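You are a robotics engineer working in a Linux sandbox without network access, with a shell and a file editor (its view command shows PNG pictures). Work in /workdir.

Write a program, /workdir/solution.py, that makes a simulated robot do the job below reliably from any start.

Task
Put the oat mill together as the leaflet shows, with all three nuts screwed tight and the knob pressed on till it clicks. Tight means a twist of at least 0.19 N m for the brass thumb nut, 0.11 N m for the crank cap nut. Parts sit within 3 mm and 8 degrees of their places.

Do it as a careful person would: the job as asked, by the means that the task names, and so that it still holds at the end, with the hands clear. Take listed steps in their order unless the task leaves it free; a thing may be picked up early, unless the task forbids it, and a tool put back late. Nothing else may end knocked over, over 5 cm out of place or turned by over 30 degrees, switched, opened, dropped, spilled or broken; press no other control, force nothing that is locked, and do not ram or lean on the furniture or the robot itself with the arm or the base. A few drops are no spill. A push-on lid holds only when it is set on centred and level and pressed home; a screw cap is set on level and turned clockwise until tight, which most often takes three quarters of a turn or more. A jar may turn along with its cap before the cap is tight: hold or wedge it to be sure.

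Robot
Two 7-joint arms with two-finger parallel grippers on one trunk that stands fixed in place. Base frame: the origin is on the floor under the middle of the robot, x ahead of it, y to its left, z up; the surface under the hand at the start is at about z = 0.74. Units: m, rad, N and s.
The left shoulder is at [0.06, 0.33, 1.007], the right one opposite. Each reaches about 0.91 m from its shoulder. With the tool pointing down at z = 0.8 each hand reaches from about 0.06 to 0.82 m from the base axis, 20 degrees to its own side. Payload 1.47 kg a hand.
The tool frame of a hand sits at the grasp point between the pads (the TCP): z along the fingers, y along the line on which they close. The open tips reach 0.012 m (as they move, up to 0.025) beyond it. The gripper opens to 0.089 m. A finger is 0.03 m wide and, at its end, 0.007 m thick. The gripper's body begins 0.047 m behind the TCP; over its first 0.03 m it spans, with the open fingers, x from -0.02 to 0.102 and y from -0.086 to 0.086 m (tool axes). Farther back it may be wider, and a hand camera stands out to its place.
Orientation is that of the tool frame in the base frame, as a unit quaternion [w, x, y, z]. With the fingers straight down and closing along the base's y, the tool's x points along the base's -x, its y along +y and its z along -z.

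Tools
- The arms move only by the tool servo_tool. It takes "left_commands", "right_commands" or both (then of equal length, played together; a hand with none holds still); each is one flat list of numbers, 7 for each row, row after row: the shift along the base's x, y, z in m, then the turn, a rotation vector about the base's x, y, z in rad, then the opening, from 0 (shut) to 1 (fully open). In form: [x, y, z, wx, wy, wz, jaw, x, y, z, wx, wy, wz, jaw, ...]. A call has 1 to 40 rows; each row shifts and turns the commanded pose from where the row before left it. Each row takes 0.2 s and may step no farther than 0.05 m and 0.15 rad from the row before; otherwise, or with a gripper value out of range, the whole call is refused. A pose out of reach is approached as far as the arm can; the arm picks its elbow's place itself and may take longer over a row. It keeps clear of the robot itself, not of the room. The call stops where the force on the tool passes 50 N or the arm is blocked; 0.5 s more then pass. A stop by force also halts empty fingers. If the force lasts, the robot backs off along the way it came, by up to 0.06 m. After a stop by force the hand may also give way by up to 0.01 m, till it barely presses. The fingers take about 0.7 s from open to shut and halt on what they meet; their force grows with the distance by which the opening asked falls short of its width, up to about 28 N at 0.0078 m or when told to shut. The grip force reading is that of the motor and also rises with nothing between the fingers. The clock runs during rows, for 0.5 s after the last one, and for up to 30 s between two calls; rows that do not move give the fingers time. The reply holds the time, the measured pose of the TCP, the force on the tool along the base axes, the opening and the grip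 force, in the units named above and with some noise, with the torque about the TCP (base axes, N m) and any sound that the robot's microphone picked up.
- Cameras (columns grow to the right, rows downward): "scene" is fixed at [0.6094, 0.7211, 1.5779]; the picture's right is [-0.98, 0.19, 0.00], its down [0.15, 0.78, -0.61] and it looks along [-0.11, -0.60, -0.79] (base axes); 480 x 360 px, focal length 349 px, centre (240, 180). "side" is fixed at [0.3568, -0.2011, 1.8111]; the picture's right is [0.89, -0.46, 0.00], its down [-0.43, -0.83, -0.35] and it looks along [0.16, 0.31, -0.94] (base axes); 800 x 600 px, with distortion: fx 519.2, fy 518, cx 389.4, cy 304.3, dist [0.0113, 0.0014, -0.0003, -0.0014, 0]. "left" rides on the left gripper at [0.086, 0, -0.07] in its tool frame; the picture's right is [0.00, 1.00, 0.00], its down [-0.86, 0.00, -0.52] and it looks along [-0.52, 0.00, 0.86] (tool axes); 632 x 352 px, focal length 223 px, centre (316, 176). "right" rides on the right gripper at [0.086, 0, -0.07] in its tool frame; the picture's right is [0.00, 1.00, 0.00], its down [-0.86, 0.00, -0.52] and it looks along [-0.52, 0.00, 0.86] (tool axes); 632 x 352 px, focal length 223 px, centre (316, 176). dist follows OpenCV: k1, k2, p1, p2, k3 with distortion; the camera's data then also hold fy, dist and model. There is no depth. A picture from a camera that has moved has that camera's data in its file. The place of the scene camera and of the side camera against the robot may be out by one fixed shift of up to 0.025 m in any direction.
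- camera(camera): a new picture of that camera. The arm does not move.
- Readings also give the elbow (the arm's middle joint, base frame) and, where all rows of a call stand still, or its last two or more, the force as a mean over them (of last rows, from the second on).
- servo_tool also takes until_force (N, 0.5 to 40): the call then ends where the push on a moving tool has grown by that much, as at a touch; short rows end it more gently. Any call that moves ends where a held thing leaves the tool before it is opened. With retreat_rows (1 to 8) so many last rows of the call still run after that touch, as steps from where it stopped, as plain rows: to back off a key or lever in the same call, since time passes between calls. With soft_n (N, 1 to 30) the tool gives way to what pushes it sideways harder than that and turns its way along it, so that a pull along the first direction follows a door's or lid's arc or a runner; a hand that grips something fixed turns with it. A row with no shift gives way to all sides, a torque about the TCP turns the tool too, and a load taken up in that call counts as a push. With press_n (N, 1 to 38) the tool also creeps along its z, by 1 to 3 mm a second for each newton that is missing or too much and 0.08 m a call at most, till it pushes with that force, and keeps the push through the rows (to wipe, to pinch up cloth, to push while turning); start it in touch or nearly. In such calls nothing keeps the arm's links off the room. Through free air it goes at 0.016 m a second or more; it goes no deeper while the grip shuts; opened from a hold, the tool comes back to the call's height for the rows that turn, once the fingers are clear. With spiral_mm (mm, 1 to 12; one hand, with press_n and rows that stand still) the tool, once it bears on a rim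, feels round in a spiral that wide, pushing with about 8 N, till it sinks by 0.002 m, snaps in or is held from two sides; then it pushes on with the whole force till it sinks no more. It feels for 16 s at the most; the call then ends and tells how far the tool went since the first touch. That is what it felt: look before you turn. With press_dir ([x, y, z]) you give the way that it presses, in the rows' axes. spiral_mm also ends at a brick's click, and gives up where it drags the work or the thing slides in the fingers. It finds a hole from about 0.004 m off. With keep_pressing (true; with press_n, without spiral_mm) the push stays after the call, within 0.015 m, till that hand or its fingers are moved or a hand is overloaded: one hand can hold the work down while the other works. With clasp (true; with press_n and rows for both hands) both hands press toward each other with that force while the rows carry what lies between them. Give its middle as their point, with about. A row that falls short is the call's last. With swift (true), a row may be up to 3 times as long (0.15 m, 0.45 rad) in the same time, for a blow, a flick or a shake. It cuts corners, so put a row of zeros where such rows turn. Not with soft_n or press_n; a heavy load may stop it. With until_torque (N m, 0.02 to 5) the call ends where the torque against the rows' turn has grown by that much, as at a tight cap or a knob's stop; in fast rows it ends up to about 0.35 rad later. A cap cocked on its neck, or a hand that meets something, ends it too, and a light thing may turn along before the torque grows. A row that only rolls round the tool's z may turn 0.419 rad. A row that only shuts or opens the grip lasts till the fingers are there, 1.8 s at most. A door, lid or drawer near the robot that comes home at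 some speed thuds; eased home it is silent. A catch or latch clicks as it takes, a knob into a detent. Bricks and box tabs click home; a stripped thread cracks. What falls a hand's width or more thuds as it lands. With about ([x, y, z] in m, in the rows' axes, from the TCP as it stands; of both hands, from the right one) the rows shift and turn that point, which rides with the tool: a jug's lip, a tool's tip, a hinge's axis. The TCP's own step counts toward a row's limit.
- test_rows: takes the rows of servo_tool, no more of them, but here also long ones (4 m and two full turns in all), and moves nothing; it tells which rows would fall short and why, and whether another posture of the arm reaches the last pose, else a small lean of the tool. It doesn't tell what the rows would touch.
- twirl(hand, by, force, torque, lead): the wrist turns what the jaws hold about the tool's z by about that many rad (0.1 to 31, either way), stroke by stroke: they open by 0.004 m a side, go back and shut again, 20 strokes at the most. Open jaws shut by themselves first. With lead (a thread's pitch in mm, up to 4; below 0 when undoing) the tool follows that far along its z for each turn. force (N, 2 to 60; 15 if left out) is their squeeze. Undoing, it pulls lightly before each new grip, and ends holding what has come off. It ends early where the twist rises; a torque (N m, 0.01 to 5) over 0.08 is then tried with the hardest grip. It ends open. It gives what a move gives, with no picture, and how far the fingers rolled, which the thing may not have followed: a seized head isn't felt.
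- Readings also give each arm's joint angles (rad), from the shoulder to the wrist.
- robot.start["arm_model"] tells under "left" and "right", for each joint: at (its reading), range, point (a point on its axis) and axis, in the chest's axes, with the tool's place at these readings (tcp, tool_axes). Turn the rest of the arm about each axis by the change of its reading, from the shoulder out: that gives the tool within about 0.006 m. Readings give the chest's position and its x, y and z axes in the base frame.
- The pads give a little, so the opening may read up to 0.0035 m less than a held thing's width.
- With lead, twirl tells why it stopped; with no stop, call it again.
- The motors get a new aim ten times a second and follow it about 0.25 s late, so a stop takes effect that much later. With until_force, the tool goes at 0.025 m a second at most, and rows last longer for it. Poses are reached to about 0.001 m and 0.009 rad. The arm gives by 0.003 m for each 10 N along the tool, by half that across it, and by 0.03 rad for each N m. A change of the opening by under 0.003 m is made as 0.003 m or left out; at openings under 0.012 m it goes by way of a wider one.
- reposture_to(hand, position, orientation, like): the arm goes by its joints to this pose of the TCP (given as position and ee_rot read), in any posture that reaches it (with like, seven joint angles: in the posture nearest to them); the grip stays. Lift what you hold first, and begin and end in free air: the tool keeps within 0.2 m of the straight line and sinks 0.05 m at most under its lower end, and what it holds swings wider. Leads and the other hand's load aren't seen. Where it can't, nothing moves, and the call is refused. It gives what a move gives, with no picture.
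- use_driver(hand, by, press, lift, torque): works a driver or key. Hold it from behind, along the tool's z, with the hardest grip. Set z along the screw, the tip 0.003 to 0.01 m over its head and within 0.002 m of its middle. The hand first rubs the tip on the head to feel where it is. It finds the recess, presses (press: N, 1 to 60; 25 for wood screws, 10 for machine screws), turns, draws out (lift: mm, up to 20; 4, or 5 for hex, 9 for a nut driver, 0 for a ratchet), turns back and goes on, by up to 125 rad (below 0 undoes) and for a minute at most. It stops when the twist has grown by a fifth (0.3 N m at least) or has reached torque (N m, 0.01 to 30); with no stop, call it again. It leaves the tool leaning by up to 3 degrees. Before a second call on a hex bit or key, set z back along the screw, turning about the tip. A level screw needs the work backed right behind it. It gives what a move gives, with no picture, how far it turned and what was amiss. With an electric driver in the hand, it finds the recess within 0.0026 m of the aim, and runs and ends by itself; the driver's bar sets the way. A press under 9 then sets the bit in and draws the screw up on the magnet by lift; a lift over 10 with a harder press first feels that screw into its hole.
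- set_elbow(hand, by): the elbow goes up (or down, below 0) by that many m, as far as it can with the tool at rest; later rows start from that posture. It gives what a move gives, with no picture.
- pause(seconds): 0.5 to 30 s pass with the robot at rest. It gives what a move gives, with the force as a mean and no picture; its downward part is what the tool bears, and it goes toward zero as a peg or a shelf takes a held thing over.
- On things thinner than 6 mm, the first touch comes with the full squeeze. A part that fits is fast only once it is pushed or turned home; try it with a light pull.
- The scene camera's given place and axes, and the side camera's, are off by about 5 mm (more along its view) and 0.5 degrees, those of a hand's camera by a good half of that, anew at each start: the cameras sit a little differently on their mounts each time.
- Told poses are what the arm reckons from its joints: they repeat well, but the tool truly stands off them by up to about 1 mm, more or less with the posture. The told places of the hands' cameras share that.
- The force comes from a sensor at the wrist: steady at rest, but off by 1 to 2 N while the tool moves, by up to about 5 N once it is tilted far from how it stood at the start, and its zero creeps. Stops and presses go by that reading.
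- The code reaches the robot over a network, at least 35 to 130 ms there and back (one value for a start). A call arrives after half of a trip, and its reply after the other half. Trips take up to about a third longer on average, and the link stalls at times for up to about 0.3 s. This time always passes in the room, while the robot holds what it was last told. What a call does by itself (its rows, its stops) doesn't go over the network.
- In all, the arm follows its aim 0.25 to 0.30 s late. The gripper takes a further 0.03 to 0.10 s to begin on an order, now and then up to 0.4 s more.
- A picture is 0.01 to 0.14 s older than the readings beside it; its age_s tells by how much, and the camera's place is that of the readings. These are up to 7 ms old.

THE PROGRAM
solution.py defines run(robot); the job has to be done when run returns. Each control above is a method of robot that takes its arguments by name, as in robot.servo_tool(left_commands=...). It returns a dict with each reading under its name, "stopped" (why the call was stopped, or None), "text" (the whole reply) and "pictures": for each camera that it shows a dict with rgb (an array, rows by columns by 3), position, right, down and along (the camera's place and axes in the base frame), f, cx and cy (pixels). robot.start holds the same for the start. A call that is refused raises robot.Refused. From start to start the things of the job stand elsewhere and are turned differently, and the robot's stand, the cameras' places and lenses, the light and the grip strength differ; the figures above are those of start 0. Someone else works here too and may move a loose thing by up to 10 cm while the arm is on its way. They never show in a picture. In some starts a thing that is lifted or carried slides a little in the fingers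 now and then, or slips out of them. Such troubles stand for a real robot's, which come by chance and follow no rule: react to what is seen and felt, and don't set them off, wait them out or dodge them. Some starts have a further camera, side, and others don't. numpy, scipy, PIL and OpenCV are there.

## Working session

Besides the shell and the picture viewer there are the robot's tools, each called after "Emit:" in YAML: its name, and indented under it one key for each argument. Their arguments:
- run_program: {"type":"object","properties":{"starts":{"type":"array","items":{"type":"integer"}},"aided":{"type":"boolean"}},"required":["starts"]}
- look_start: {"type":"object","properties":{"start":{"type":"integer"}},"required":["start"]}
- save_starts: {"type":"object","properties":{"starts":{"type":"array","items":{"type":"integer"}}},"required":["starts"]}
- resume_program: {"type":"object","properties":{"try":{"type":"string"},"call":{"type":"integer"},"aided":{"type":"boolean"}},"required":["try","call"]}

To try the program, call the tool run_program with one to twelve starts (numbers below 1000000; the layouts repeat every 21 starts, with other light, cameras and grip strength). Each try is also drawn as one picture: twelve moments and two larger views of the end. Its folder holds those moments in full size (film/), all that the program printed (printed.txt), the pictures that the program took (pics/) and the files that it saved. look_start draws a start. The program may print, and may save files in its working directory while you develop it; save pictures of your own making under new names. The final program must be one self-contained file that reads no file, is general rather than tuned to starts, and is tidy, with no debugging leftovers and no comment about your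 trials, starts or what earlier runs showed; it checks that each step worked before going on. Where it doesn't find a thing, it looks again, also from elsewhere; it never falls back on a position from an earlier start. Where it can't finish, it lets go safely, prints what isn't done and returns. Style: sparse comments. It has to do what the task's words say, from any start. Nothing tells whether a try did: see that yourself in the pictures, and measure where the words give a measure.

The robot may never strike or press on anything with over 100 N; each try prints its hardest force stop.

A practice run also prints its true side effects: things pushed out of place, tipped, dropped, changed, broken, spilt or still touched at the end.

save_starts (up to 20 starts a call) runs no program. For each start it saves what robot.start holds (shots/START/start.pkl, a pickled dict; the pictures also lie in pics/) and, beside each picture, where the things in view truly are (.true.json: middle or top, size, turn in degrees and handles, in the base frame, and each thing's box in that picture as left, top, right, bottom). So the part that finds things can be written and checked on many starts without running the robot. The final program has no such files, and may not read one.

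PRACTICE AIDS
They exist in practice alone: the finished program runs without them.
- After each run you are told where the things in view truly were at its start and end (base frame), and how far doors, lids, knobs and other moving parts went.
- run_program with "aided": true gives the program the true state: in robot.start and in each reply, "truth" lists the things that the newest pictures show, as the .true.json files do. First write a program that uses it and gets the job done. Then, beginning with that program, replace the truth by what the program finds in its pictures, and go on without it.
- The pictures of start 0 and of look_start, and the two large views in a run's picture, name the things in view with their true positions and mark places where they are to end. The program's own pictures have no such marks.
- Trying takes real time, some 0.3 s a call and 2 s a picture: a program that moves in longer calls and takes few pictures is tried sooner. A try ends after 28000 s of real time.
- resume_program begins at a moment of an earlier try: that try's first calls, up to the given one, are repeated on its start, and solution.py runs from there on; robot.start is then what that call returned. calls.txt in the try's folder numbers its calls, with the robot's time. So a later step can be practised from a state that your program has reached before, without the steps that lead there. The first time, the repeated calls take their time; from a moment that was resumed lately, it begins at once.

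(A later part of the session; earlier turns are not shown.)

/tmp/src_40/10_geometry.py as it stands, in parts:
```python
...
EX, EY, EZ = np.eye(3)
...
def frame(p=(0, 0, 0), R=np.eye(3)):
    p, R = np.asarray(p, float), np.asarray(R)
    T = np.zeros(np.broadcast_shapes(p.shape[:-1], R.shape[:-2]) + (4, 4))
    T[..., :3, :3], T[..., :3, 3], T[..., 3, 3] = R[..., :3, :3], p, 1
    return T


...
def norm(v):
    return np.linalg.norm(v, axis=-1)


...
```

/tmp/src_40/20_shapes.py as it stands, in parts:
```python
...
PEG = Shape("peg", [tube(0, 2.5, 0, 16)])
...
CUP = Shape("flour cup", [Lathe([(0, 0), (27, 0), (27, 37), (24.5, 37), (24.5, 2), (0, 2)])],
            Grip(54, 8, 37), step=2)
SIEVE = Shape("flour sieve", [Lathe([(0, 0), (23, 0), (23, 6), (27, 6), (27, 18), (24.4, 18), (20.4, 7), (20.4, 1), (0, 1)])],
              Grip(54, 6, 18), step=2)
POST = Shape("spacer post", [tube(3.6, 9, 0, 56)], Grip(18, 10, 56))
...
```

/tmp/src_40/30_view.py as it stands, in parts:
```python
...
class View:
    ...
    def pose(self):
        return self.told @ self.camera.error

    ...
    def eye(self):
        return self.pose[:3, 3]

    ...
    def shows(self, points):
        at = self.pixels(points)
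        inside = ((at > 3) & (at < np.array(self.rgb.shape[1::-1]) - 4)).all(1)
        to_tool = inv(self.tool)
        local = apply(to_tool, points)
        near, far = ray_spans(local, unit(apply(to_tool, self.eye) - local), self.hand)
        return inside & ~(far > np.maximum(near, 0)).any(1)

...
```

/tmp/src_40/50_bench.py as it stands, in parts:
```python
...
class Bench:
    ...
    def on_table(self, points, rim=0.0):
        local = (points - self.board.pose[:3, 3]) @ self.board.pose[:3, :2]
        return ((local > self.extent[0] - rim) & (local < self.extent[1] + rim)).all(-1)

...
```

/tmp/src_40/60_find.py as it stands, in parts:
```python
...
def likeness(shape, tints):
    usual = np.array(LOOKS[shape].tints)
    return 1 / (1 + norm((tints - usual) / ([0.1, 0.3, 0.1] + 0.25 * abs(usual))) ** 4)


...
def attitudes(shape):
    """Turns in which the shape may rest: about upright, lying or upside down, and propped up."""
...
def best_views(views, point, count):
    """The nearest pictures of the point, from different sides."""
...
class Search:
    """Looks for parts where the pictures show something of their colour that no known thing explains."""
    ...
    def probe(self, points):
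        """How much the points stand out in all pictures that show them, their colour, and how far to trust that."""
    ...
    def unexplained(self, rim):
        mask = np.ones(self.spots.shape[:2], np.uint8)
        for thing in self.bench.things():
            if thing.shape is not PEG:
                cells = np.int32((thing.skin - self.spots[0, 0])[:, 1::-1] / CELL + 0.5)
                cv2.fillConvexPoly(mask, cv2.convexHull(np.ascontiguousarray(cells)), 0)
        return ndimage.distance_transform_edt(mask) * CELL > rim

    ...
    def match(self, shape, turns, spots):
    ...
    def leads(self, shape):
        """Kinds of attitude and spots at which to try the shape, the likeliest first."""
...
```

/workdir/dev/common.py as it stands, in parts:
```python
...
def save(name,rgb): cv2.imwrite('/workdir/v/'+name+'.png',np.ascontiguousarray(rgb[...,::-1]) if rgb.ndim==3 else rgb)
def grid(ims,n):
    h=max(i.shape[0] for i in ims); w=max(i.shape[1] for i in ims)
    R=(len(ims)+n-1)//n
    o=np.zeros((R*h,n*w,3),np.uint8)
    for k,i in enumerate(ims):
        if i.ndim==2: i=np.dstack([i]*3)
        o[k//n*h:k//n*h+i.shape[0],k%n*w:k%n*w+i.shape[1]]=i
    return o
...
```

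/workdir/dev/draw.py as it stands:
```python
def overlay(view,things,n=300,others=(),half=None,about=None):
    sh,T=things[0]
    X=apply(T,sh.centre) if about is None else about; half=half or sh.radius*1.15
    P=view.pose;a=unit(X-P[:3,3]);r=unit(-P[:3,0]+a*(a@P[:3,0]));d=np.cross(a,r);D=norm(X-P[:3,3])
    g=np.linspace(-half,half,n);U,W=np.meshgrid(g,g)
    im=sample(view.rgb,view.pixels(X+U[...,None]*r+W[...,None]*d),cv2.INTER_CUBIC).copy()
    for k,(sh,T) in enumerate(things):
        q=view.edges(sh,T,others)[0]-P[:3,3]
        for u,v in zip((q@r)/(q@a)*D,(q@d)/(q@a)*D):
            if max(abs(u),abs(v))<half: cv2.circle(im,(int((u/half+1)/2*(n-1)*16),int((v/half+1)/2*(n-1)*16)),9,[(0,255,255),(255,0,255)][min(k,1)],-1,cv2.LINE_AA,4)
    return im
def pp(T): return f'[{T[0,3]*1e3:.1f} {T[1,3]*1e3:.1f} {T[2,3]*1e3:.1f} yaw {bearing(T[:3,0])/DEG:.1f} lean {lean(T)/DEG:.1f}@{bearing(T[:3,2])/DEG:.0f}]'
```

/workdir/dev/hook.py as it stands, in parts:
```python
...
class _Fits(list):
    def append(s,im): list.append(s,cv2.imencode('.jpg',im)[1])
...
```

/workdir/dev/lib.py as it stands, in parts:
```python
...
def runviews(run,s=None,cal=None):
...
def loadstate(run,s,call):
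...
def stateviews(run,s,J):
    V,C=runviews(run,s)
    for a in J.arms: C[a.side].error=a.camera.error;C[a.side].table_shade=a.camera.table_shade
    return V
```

```bash
cd /workdir; f=runs/040_start153/log.txt; a=$(grep -n "^STEP 2" $f | head -1 | cut -d: -f1); b=$(grep -n "^STEP 6" $f | head -1 | cut -d: -f1); sed -n "$a,${b}p" $f | grep -E "STEP|PLAN|PRINT|stopped|confirm|PROB|SLID|fit base" | cut -c1-200 | head -40; cd dev; cat > q15.py <<'E'
from lib import *
V,C=runviews(40,153)
P=np.array([.483,.041,.79])
ims=[]
for v in V[70:]:
    if norm(v.eye-P)<.3 and v.shows(P[None]+[[0,0,0],[0,0,.02]]).all():
        im=overlay(v,[(CUP,frame([.483,.041,.769]))][:0] or [(PEG,frame(P))],200,half=.05);cv2.putText(im,str(v.n),(2,14),0,.5,(255,0,0),1);ims.append(im)
print(len(ims));save('a',grid(ims[:30],6))
V,C=runviews(40,160)
P=np.array([.672,.381,.768]);ims=[]
for v in best_views(V[:26],P,6)+best_views(V[152:178],P,6):
    im=overlay(v,[(POST,frame([.672,.381,.74]))],260,half=.09);cv2.putText(im,str(v.n),(2,14),0,.5,(255,0,0),1);ims.append(im)
save('b',grid(ims,4))
E
python q15.py
```

```text
STEP 2 spacer post call 243
PLAN spacer post [514.1 228.2 749.2 yaw -150.0 lean 0.0@163] cost 1.4 right pitch 30 w 18+16  cpu 228
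  fit16 fit base v[78, 79] [483.9 39.8 748.1 yaw -90.2 lean 0.0@-179] moved [-0.2 -1.2 -1.1] [ 0.  -0.  -0.2] ag 0.64
  #269 509s r servo 20 [  0.    0.  -27.1] {'until_force': 4.8} -> [489.9  95.1 962. ] F [-1.4 -1.   4.6] w17.6 M [-0.01 -0.1  -0.06] {'stopped': "stopped in row 19 (right hand): touch; the commanded 
  PROBING z156.0 [-0.1 -0.2  0.5] push [] next [0.3 0.5 0. ]
  #276 523s r servo 12 [  0.    0.  -13.3] {'until_force': 8} -> [490.3  94.3 826.3] F [-0.6 -0.4  1.2] w17.6 M [-0.05 -0.03 -0.02] {'stopped': "stopped in row 10 (right hand): touch; the commanded po
STEP 3 spacer post call 279
PLAN spacer post [397.5 311.2 749.2 yaw -180.0 lean 0.0@6] cost 1.4 left pitch 30 w 18+16  cpu 235
  fit21 fit base v[87, 88] [484.0 41.6 748.2 yaw -89.9 lean 0.0@162] moved [ 0.1  1.8 -1.1] [-0.  -0.   0.3] ag 0.59
  #306 576s l servo 11 [  0.    0.  -12.8] {'until_force': 4.8} -> [496.1 -21.9 826.3] F [-0.4 -0.5 -0.1] w17.2 M [ 0.07 -0.01 -0.02] {'stopped': "stopped in row 7 (left hand): touch; the commanded po
STEP 4 burr deck call 309
PLAN burr deck [376.1 40.9 749.2 yaw 90.1 lean 0.0@-43] cost 3.9 right pitch 0 w 56+16  cpu 237
  fit26 fit base v[95, 96] [483.1 40.0 748.1 yaw -90.2 lean 0.0@-152] moved [-0.9 -1.6 -1.2] [ 0.  -0.  -0.2] ag 0.51
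  PROBING z155.5 [-0.  -0.3  0.1] push [] next [ 0.   0.6 -0. ]
  PROBING z156.2 [0.4 0.6 0.1] push [] next [-0.3 -1.1 -0. ]
  PROBING z155.9 [-0.3 -0.5  0.1] push [] next [ 0.8 -0.6 -0. ]
  PROBING z155.5 [ 0.2 -0.9  0.1] push [] next [ 0.5 -0.6 -0.5]
  PROBING z156.0 [ 0.8 -0.2 -0.4] push [] next [ 0.5 -0.6  0.8]
  #351 642s r servo 12 [  0.    0.  -13.3] {'until_force': 4.8} -> [483.4  66.  846.5] F [-0.3 -0.1  0.5] w56.0 M [ 0.06 -0.04 -0.01] {'stopped': "stopped in row 9 (right hand): touch; the commanded p
  here burr deck confirm [104] 1.16 0.9 
STEP 5 axle call 355
PLAN axle [533.5 -124.2 749.3 yaw -144.9 lean 0.2@-155] cost 0.4 left pitch 0 w 8+16  cpu 241
  fit31 fit base v[109, 110] [483.5 41.1 747.5 yaw -90.2 lean 0.0@128] moved [ 0.4  1.  -1.8] [-0. -0. -0.] ag 0.51
  #379 680s l servo 16 [  0.    0.  -20.1] {'until_force': 4.8} -> [483.3  40.8 928.5] F [-0.6 -0.1  0.3] w8.0 M [ 0.1  -0.07  0.02] {'stopped': "stopped in row 11 (left hand): touch; the commanded po
  PROBING z87.2 [0.1 0.3 0.1] push [] next [-0.3 -0.6 -0. ]
  #382 683s l servo 7 [ 0.   0.  -5.3] {'until_force': 4.8} -> [483.   40.1 928.6] F [-0.8 -0.2  0. ] w8.0 M [ 0.08 -0.06  0.01] {'stopped': "stopped in row 5 (left hand): touch; the commanded pose no
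  PROBING z87.3 [-0.2 -0.4  0.1] push [] next [ 0.8 -0.3 -0. ]
  #384 685s l servo 7 [ 0.   0.  -5.5] {'until_force': 4.8} -> [483.8  40.1 928.6] F [-0.6 -0.6 -0.5] w8.0 M [ 0.12 -0.09  0.01] {'stopped': "stopped in row 4 (left hand): touch; the commanded pose no
  PROBING z87.3 [ 0.6 -0.4  0.1] push [] next [-0.8  0.3 -0. ]
  #386 688s l servo 7 [ 0.   0.  -5.1] {'until_force': 4.8} -> [482.1  41.2 928.6] F [-0.5 -0.1 -0.3] w8.0 M [ 0.06 -0.06  0.01] {'stopped': "stopped in row 5 (left hand): touch; the commanded pose no
  PROBING z87.3 [-0.3  0.3  0.1] push [] next [ 0.8  0.6 -0. ]
  #388 691s l servo 7 [ 0.   0.  -4.9] {'until_force': 4.8} -> [484.   40.6 928.5] F [-0.6 -0.3 -0.1] w8.0 M [ 0.09 -0.08  0.01] {'stopped': "stopped in row 5 (left hand): touch; the commanded pose no
  PROBING z87.2 [ 0.9 -0.1  0.1] push [] next [ 0.3  1.1 -0. ]
  #390 693s l servo 7 [ 0.   0.  -5.1] {'until_force': 4.8} -> [483.7  41.3 928.7] F [-0.5 -0.4 -0.4] w8.0 M [ 0.11 -0.07  0.01] {'stopped': "stopped in row 5 (left hand): touch; the commanded pose no
  PROBING z87.4 [0.5 0.8 0.1] push [] next [-1.1 -0.3 -0. ]
  #392 696s l servo 7 [ 0.   0.  -5.3] {'until_force': 4.8} -> [482.1  40.4 928.5] F [-0.6 -0.2  0.2] w8.0 M [ 0.1  -0.09  0.02] {'stopped': "stopped in row 5 (left hand): touch; the commanded pose no
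  PROBING z87.2 [-1.  -0.3  0.1] push [] next [-0.5  1.1 -0. ]
  #394 698s l servo 7 [ 0.   0.  -5.2] {'until_force': 4.8} -> [482.7  41.1 928.5] F [-0.5  0.   0.1] w8.0 M [ 0.08 -0.07  0.02] {'stopped': "stopped in row 5 (left hand): touch; the commanded pose no
  PROBING z87.2 [-0.4  0.4  0.1] push [] next [ 0.  -1.4 -0. ]
  #396 701s l servo 6 [ 0.   0.  -4.4] {'until_force': 4.8} -> [483.2  39.4 928.6] F [-0.4 -0.3  0. ] w8.0 M [ 0.1  -0.07  0.01] {'stopped': "stopped in row 4 (left hand): touch; the commanded pose no
92
```

View /workdir/v/a.png

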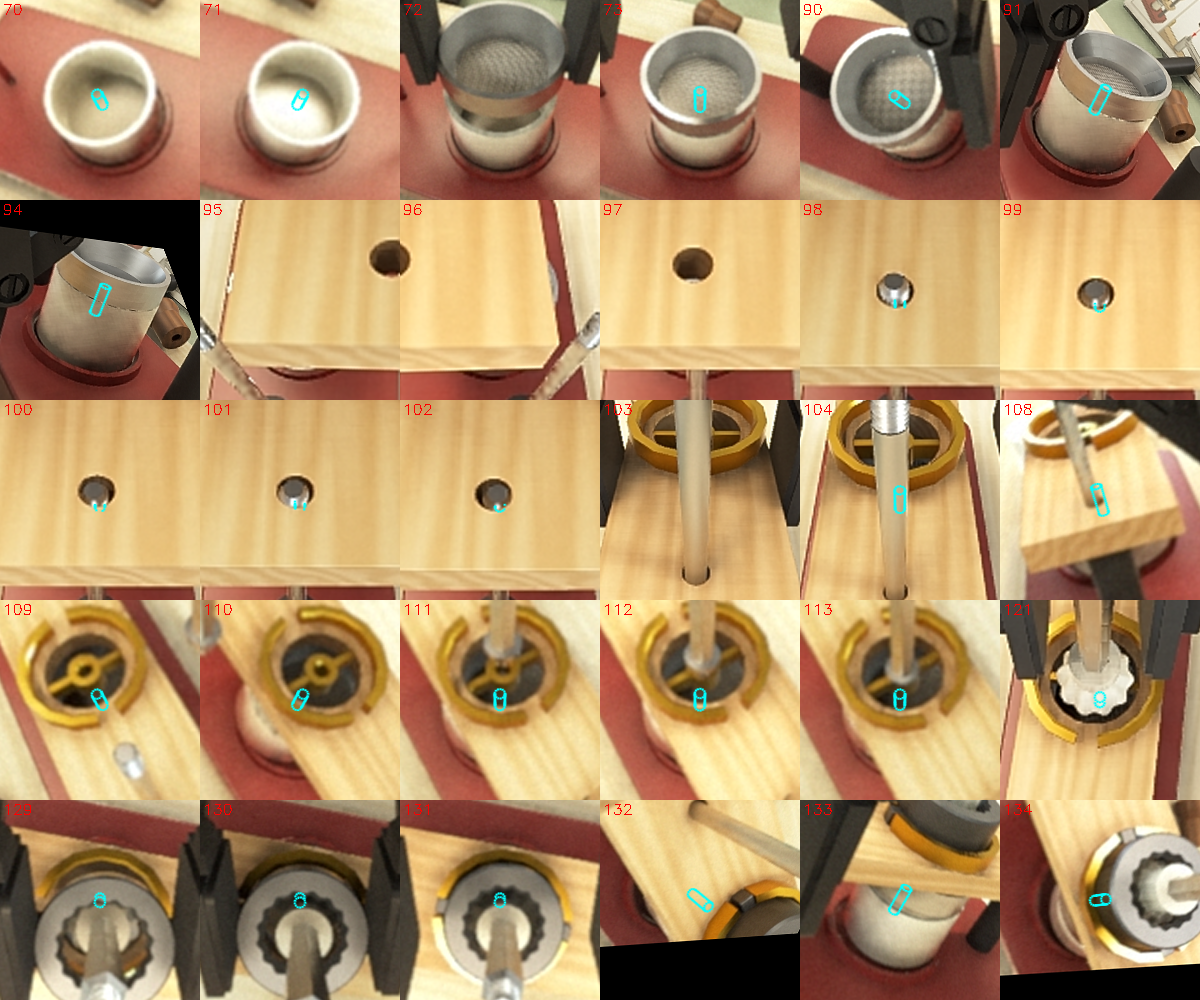

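View /workdir/v/b.png

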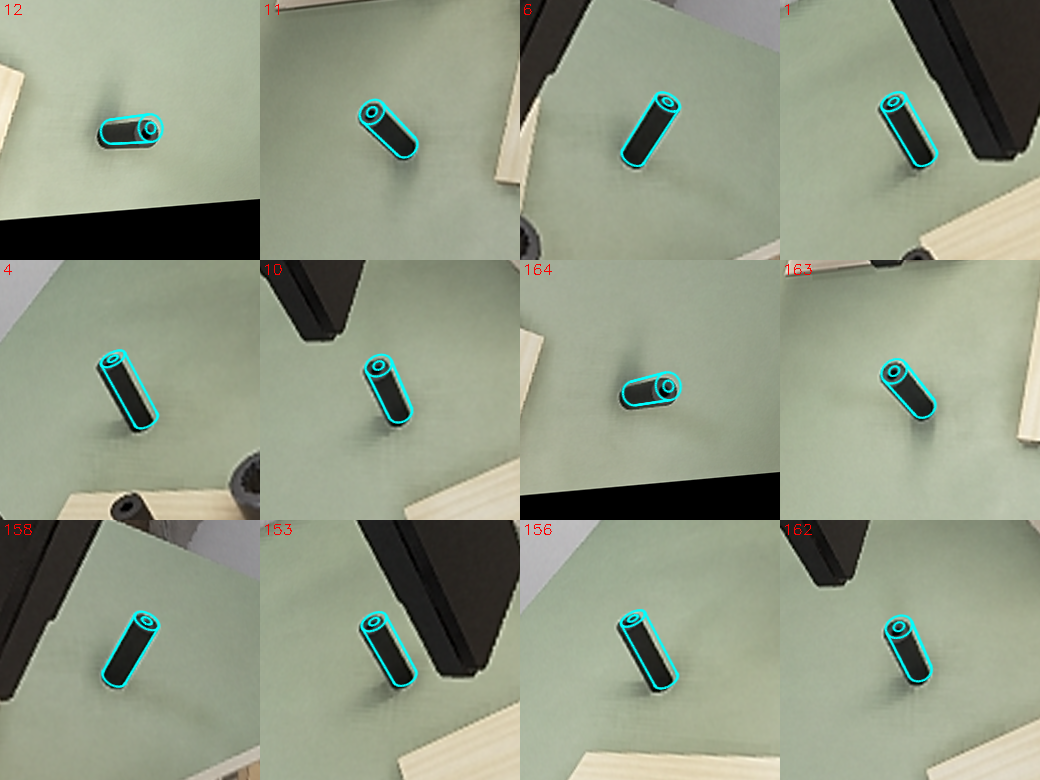

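```bash
cd /workdir/dev; cat > q16.py <<'E'
from lib import *
J=loadstate(40,160,505);b=J.bench;V=stateviews(40,160,J)[152:178];P=np.array([.672,.381,.74])
print(b.extent.round(3).tolist(),pp(b.board.pose),[pp(c.pose) for c in b.leaflet],b.on_table(P),b.table)
print([(t.shape.name,np.int32(t.centre*1e3).tolist()) for t in b.loose])
S=Search(b,V);print(S.probe(P[None]+np.array([[0,0,.007],[0,0,.018],[0,0,.04]])))
u=S.unexplained(.003);ims=[]
for f,t,tr in S.layers: ims+=[np.uint8(np.dstack([f*255*tr,u*80,f*tr*255*likeness(POST,t)]).clip(0,255))]
save('a',np.vstack([cv2.resize(i,None,fx=2,fy=2) for i in ims]))
spots=S.spots[norm((S.spots-P)[...,:2])<.02]
r,t=S.match(POST,attitudes(POST)[0],spots);print(r,pp(t.pose))
print([np.int32(s.mean(0)*1e3).tolist() for k,s in S.leads(POST)[:16]])
V,C=runviews(40,153);J=loadstate(40,153,355)
print([(v.n,v.side) for v in V if 132<v.n and norm(v.eye-[.483,.041,.79])<.4 and v.eye[2]<.95])
E
python q16.py;  f=../runs/040_start153/log.txt; a=$(grep -n "^STEP 5" $f | head -1 | cut -d: -f1); b=$(grep -n "^STEP 6" $f | head -1 | cut -d: -f1); sed -n "$a,${b}p" $f | tail -22 | cut -c1-220; a=$(grep -n "^STEP 4" $f | head -1 | cut -d: -f1); b=$(grep -n "^STEP 5" $f | head -1 | cut -d: -f1); sed -n "$a,${b}p" $f | tail -12 | cut -c1-220
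```

```text
[[-0.565, -0.205], [0.635, 0.56]] [436.6 40.0 749.0 yaw -89.9 lean 0.0@-74] ['[663.7 31.9 740.0 yaw 3.5 lean 90.0@-86]'] True 0.7400179617887452
[('bridge', [302, 40, 755]), ('thumb nut', [493, -191, 757]), ('thumb nut', [305, -245, 757]), ('cap nut', [442, -265, 758]), ('crank', [530, -348, 752]), ('knob', [605, -2, 759])]
(array([1.05, 1.05, 1.05], dtype=float32), array([[ 0.0258, -1.54  ,  0.0283],
       [ 0.03  , -1.4491,  0.0382],
       [ 0.0433, -1.3078,  0.0589]], dtype=float32), array([0.8571, 0.8462, 0.8182], dtype=float32))
0.9195446102301715 [670.2 380.5 741.2 yaw 150.0 lean 0.4@-172]
[[834, 36, 740], [834, 36, 740], [959, 164, 740], [959, 164, 740], [762, -188, 740], [909, -20, 740], [834, 36, 740], [761, -189, 740], [971, 189, 740], [909, -20, 740], [825, 123, 740], [974, 63, 740], [971, 189, 740], [900, 12, 740], [959, 164, 740], [825, 123, 740]]
[(133, 'left'), (137, 'left'), (138, 'left'), (139, 'left'), (141, 'left'), (142, 'left'), (143, 'left'), (146, 'left'), (147, 'left'), (148, 'left'), (154, 'left'), (155, 'left'), (156, 'left'), (157, 'left'), (163, 'left'), (164, 'left'), (165, 'left'), (166, 'left'), (167, 'left'), (168, 'left'), (174, 'left'), (175, 'left'), (176, 'left'), (177, 'left'), (178, 'left'), (179, 'left'), (199, 'right'), (200, 'right'), (201, 'right'), (202, 'right'), (221, 'right'), (222, 'right'), (223, 'right'), (224, 'right'), (225, 'right'), (226, 'right'), (231, 'right'), (232, 'right'), (233, 'right'), (234, 'right'), (255, 'left'), (256, 'left'), (257, 'left'), (258, 'left'), (259, 'left')]
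  #440 759s l servo 7 [ 0.   0.  -5.1] {'until_force': 4.8} -> [484.4  42.2 928.2] F [-0.4 -0.4 -0.5] w8.0 M [ 0.09 -0.07  0.02] {'stopped': "stopped in row 5 (left hand): touch; the commanded pose now lies on the row's 
  PROBING z86.9 [1.2 1.7 0.1] push [] next [-0.5  2.5 -0. ]
  #441 760s l servo 2 [-2.   0.9  2. ] {'until_force': 10} -> [482.3  42.8 930.2] F [-0.7 -0.3 -1. ] w8.0 M [ 0.05 -0.11  0.02]  
  #442 761s l servo 6 [ 0.   0.  -4.7] {'until_force': 4.8} -> [482.6  42.7 928. ] F [-1.7  0.9  5. ] w8.0 M [ 0.09 -0.05  0.02] {'stopped': "stopped in row 5 (left hand): touch; the commanded pose now lies on the row's 
  PROBING z86.7 [-0.6  2.2  0.1] push [] next [-2.5 -1.1 -0. ]
  #443 762s l servo 2 [-2.1 -3.2  2. ] {'until_force': 10} -> [480.8  39.7 930.6] F [-0.6 -0.4 -1. ] w8.0 M [ 0.07 -0.08  0.02]  
  #444 764s l servo 7 [ 0.   0.  -5.1] {'until_force': 4.8} -> [480.8  39.5 928.1] F [-0.4 -0.2 -0.3] w8.0 M [ 0.08 -0.05  0.02] {'stopped': "stopped in row 5 (left hand): touch; the commanded pose now lies on the row's 
  PROBING z86.8 [-2.4 -1.   0.1] push [] next [-1.4  2.5 -0. ]
  #445 765s l servo 2 [0.8 3.6 2. ] {'until_force': 10} -> [482.   43.3 930.4] F [-0.6 -0.7 -1. ] w8.0 M [ 0.1  -0.08  0.01]  
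  #446 767s l servo 7 [ 0.   0.  -4.9] {'until_force': 4.8} -> [482.3  43.1 928.1] F [-0.5 -0.3 -0.4] w8.0 M [ 0.09 -0.07  0.01] {'stopped': "stopped in row 5 (left hand): touch; the commanded pose now lies on the row's 
  PROBING z86.8 [-0.9  2.6  0.1] push [] next [-1.4 -2.5 -0. ]
  #447 768s l servo 3 [-0.7 -4.9  2. ] {'until_force': 10} -> [481.7  38.2 930.3] F [-0.5 -0.4 -0.9] w8.0 M [ 0.06 -0.07  0.02]  
  #448 770s l servo 7 [ 0.   0.  -4.8] {'until_force': 4.8} -> [481.7  38.1 925.1] F [-1.2 -0.7 -0.9] w8.0 M [ 0.06 -0.05  0.02]  
  #449 772s l servo 6 [ 0.   0.  -4.5] {'until_force': 4.8} -> [481.8  38.  920.9] F [-1.  -0.7 -1. ] w8.0 M [ 0.08 -0.08  0.01]  
  sunk axle 79.3 for 79.0 off [-1.4 -2.5]
  sunk axle 79.3 for 84.0 off [0. 0.]
  #450 774s l servo 9 [ 0.   0.  -9.3] {'until_force': 4.8} -> [481.9  38.  916.4] F [-0.9 -0.1  0.1] w8.0 M [ 0.07 -0.08  0.02] {'stopped': "stopped in row 6 (left hand): touch; the commanded pose now lies on the row's 
  sunk axle 74.8 for 70.0 off [0.1 0. ]
  #451 775s l servo 3 [0. 0. 0.]  -> [481.9  38.  916.4] F [-0.7 -0.4 -0.5] w16.8  
  #452 777s l servo 5 [ 0. -0. 30.]  -> [481.6  38.  946.2] F [-0.6 -0.3 -0.7] w16.8  
  here axle confirm [113] 1.31 0.5 
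STEP 6 cone burr call 453
  #348 634s r servo 3 [-0.7 -0.3  4.6] {'until_force': 10} -> [482.6  65.8 928.7] F [-0.2  0.  -0.9] w56.0 M [ 0.03 -0.06 -0.02]  
  #349 636s r servo 6 [ 0.   0.  -4.1] {'until_force': 4.8} -> [482.9  66.3 925.2] F [-0.1  0.4 -0.6] w56.0 M [-0.02 -0.05 -0.01]  
  sunk burr deck 154.1 for 153.5 off [ 0.4 -0.5]
  #350 640s r servo 18 [  0.    0.  -70.1] {'until_force': 6.5} -> [483.   66.2 854.4] F [-0.2  0.2 -0.7] w56.0 M [-0.01 -0.03 -0.01]  
  sunk burr deck 83.3 for 84.0 off [ 0.1 -0.1]
  #351 642s r servo 12 [  0.    0.  -13.3] {'until_force': 4.8} -> [483.4  66.  846.5] F [-0.3 -0.1  0.5] w56.0 M [ 0.06 -0.04 -0.01] {'stopped': "stopped in row 9 (right hand): touch; the commanded pose now lies on the 
  load [-27.8 0.0 21.6 yaw 180.0 lean 179.0@0] v103 ag 0.53/0.77
  sunk burr deck 75.2 for 70.0 off [ 0.4 -0.2]
  #353 644s r servo 3 [0. 0. 0.]  -> [483.4  66.  846.6] F [-0.1  0.2  0.2] w65.6  
  #354 646s r servo 5 [ 0.  0. 30.]  -> [482.6  65.4 876.3] F [-0.1 -0.2  0.7] w65.6  
  here burr deck confirm [104] 1.16 0.9 
STEP 5 axle call 355
```

View /workdir/v/a.png

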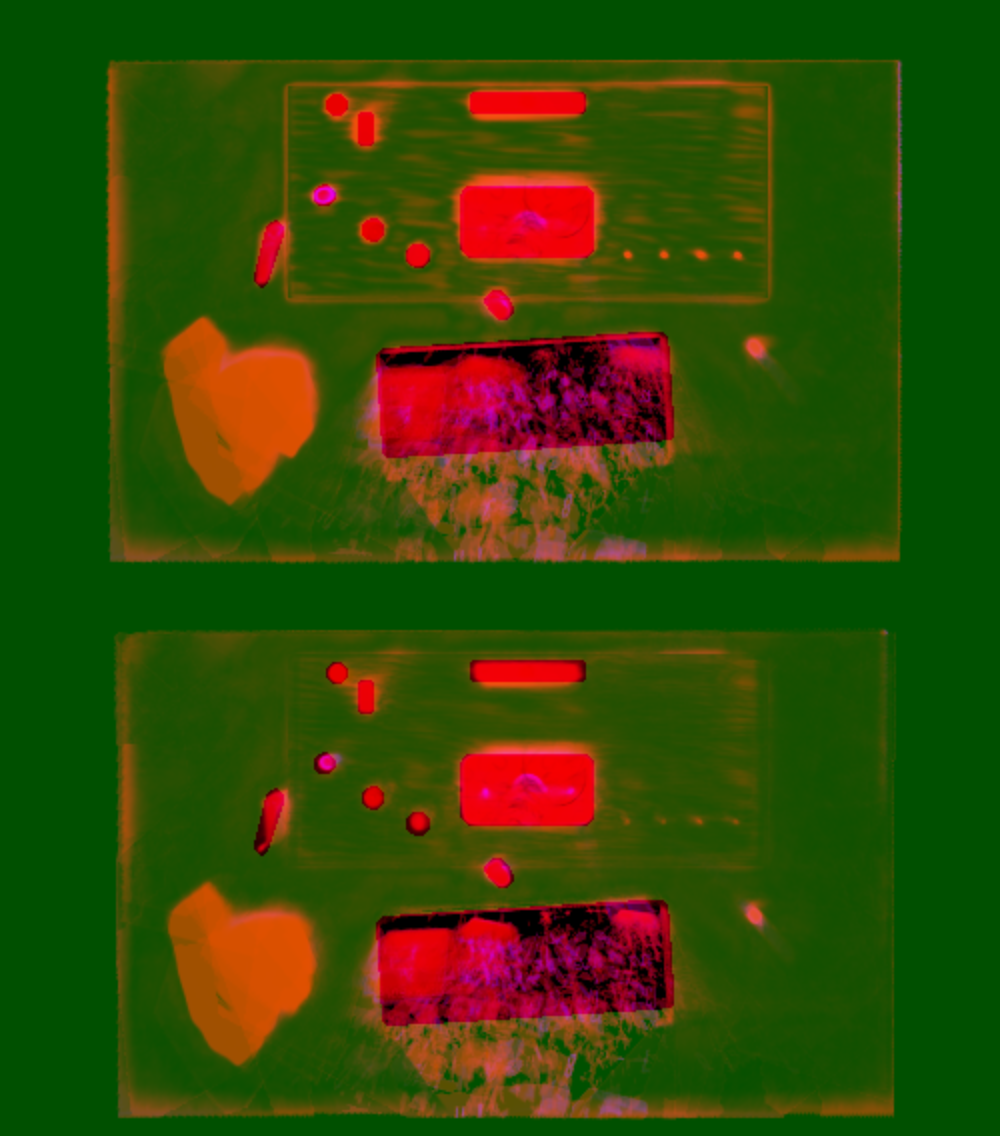

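```bash
cd /workdir/dev; ls -la ../runs/0{18,37,38,39,40}_start*/views.pkl 2>/dev/null | awk '{print $9}' | cut -d/ -f3 | tr '\n' ' '; cat > q17.py <<'E'
from lib import *
J=loadstate(40,153,355);V=stateviews(40,153,J);b=J.bench
P=np.array([.483,.041,.79]);ims=[]
for n in [73,78,79,80,81,82,83,84,85,86,87,88,89,90,91,92,93,94,95,96,108,110,133,137,138,142,143,255,256,257,258,259]:
    v=V[n]
    if v.shows(P[None]+[[0,0,-.02],[0,0,.02]]).any():
        im=overlay(v,[(CUP,b.base.pose@frame(.020*EZ)),(SIEVE,b.base.pose@frame(.051*EZ))],240,half=.05);cv2.putText(im,str(v.n),(2,14),0,.5,(255,0,0),1);ims.append(im)
save('a',grid(ims,6))
E
python q17.py; f=../runs/040_start153/log.txt; a=$(grep -n "^STEP 2" $f | head -1 | cut -d: -f1); b=$(grep -n "^STEP 4" $f | head -1 | cut -d: -f1); sed -n "$a,${b}p" $f | grep -v repos | cut -c1-150 | sed -n '18,45p;62,90p'
```

```text
018_start0 018_start1 018_start10 018_start11 018_start2 018_start3 018_start4 018_start5 018_start6 018_start7 018_start8 018_start9 038_start123 040_start148 040_start150 040_start151 040_start152 040_start153 040_start154 040_start155 040_start157 040_start160 040_start163 040_start165 040_start167   #257 494s r servo 7 [  0.   0. 175.]  -> [ 519.   215.  1010.9] F [-0.4  0.2 -0.1] w17.6  
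  #258 495s r servo 1 [0.  0.  8.9]  -> [ 518.8  215.3 1020.1] F [0.1 0.8 0. ] w17.6  
  #260 498s r servo 2 [  0.   0. -25.]  -> [447.7  70.9 994.3] F [-0.1  0.3  0.3] w17.6  
  #262 500s r servo 5 [86.4 50.4  0. ]  -> [533.7 121.7 994.1] F [-0.9  0.7  0. ] w17.6  
  load [-17.6 0.0 55.6 yaw -98.8 lean 150.1@-0] v79 ag 0.62/0.70
  fit16 fit base v[78, 79] [483.9 39.8 748.1 yaw -90.2 lean 0.0@-179] moved [-0.2 -1.2 -1.1] [ 0.  -0.  -0.2] ag 0.64
  #264 501s r servo 1 [ 0.  0. 17.]  -> [ 533.9  121.2 1011.6] F [0.  0.4 0.2] w17.6  
  #265 502s r servo 4 [-43.2 -26.4 -25. ]  -> [490.1  95.2 986.3] F [-0.6  0.3 -0.1] w17.6  
  #266 504s r servo 3 [0. 0. 0.]  -> [490.4  95.  986.5] F [-0.4  0.5 -0.2] w17.6  
  sunk spacer post 180.2 for 180 off [0. 0.]
  load [-17.6 -0.0 55.6 yaw -99.1 lean 150.1@-0] v80 ag 0.63/0.70
  fit17 locate thread at -66 v[78, 79, 80] [483.6 40.0 749.3 yaw -90.2 lean 0.0@151] moved [-0.3  0.2  0. ] [-0. -0.  0.] ag 0.00
  #268 505s r servo 2 [-0.5  0.2  0.2]  -> [489.9  95.1 986.8] F [-0.4  0.5  0. ] w17.6  
  #269 509s r servo 20 [  0.    0.  -27.1] {'until_force': 4.8} -> [489.9  95.1 962. ] F [-1.4 -1.   4.6] w17.6 M [-0.01 -0.1  -0.06] {'stopped': "sto
  load [-17.6 -0.0 55.6 yaw -99.3 lean 150.1@-0] v81 ag 0.63/0.70
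  PROBING z156.0 [-0.1 -0.2  0.5] push [] next [0.3 0.5 0. ]
  #271 511s r servo 2 [0.3 0.6 2. ] {'until_force': 10} -> [490.2  95.5 964.8] F [-1.3 -1.9 -0.1] w17.6 M [-0.14 -0.06 -0.03]  
  #272 512s r servo 1 [-0.1 -0.4  0. ]  -> [490.2  95.3 964.8] F [-0.9 -1.   0.1] w17.6  
  #273 514s r servo 7 [ 0.  0. -5.] {'until_force': 8} -> [490.   95.3 959.3] F [-0.1  0.1  0.8] w17.6 M [-0.09 -0.01  0.02]  
  sunk spacer post 153.1 for 153.5 off [0.  0.1]
  #274 520s r servo 29 [   0.     0.  -125.1] {'until_force': 6.5} -> [490.2  94.6 834. ] F [-2.1 -2.8  1.1] w17.6 M [ 0.01 -0.05 -0.01]  
  sunk spacer post 27.8 for 28.0 off [ 0.1 -0.8]
  #275 521s r servo 1 [-0.2 -0.4  0. ]  -> [490.1  94.7 833.6] F [-0.5 -0.5  0.3] w17.6  
  #276 523s r servo 12 [  0.    0.  -13.3] {'until_force': 8} -> [490.3  94.3 826.3] F [-0.6 -0.4  1.2] w17.6 M [-0.05 -0.03 -0.02] {'stopped': "stopp
  sunk spacer post 20.0 for 14.0 off [ 0.3 -0.3]
  #277 525s r servo 3 [0. 0. 0.]  -> [490.3  94.3 826.3] F [-0.2  0.1  0.5] w27.6  
  #278 526s r servo 5 [ 0.  0. 30.]  -> [489.6  94.3 856.5] F [-0.6  0.8  0.2] w27.6  
STEP 3 spacer post call 279
  #295 556s l servo 2 [  7.5  -6.7 -25. ]  -> [501.8 -64.3 993.7] F [-0.4 -0.6 -0.4] w17.2  
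  #297 558s l servo 5 [-17.8  90.1  -0. ]  -> [483.7  25.6 993.6] F [-0.2 -0.8 -0.4] w17.2  
  load [-17.2 -0.1 55.6 yaw 63.2 lean 149.8@-0] v88 ag 0.52/0.72
  fit21 fit base v[87, 88] [484.0 41.6 748.2 yaw -89.9 lean 0.0@162] moved [ 0.1  1.8 -1.1] [-0.  -0.   0.3] ag 0.59
  #299 559s l servo 1 [ 0.  0. 17.]  -> [ 484.1   25.8 1010.4] F [-0.4 -0.7 -0.7] w17.2  
  #300 560s l servo 4 [ 13.1 -46.5 -25. ]  -> [496.3 -21.1 985.5] F [-0.2 -0.7 -0.8] w17.2  
  #301 562s l servo 3 [0. 0. 0.]  -> [496.5 -21.1 985.7] F [-0.2 -0.8 -0.5] w17.2  
  sunk spacer post 179.8 for 180 off [0. 0.]
  load [-17.2 -0.1 55.6 yaw 63.4 lean 149.8@-0] v89 ag 0.62/0.72
  fit22 locate thread at 66 v[87, 88, 89] [483.5 41.3 749.3 yaw -90.0 lean 0.0@-159] moved [-0.6 -0.3  0.1] [ 0. -0. -0.] ag 0.00
  #303 563s l servo 2 [-1.  -0.2 -0.2]  -> [495.8 -21.7 985.6] F [-0.5 -0.8 -0.6] w17.2  
  #304 568s l servo 20 [  0.    0.  -26.2] {'until_force': 4.8} -> [495.9 -21.7 960.2] F [-0.2 -0.8 -0.5] w17.2 M [ 0.11  0.   -0.06]  
  sunk spacer post 154.3 for 153.5 off [-0.1 -0.4]
  #305 574s l servo 29 [   0.     0.  -126.3] {'until_force': 6.5} -> [495.7 -21.6 832.7] F [-0.4 -0.7 -0.5] w17.2 M [ 0.08 -0.04 -0.03]  
  sunk spacer post 26.8 for 28.0 off [-0.2  0.1]
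  #306 576s l servo 11 [  0.    0.  -12.8] {'until_force': 4.8} -> [496.1 -21.9 826.3] F [-0.4 -0.5 -0.1] w17.2 M [ 0.07 -0.01 -0.02] {'stopped': "sto
  sunk spacer post 20.4 for 14.0 off [ 0.4 -0.3]
  #307 578s l servo 3 [0. 0. 0.]  -> [496.1 -21.8 826.3] F [-0.4 -0.6 -0.4] w27.2  
  #308 579s l servo 5 [ 0. -0. 30.]  -> [495.6 -21.5 856.5] F [-0.3 -0.5 -0.5] w27.2  
STEP 4 burr deck call 309
```

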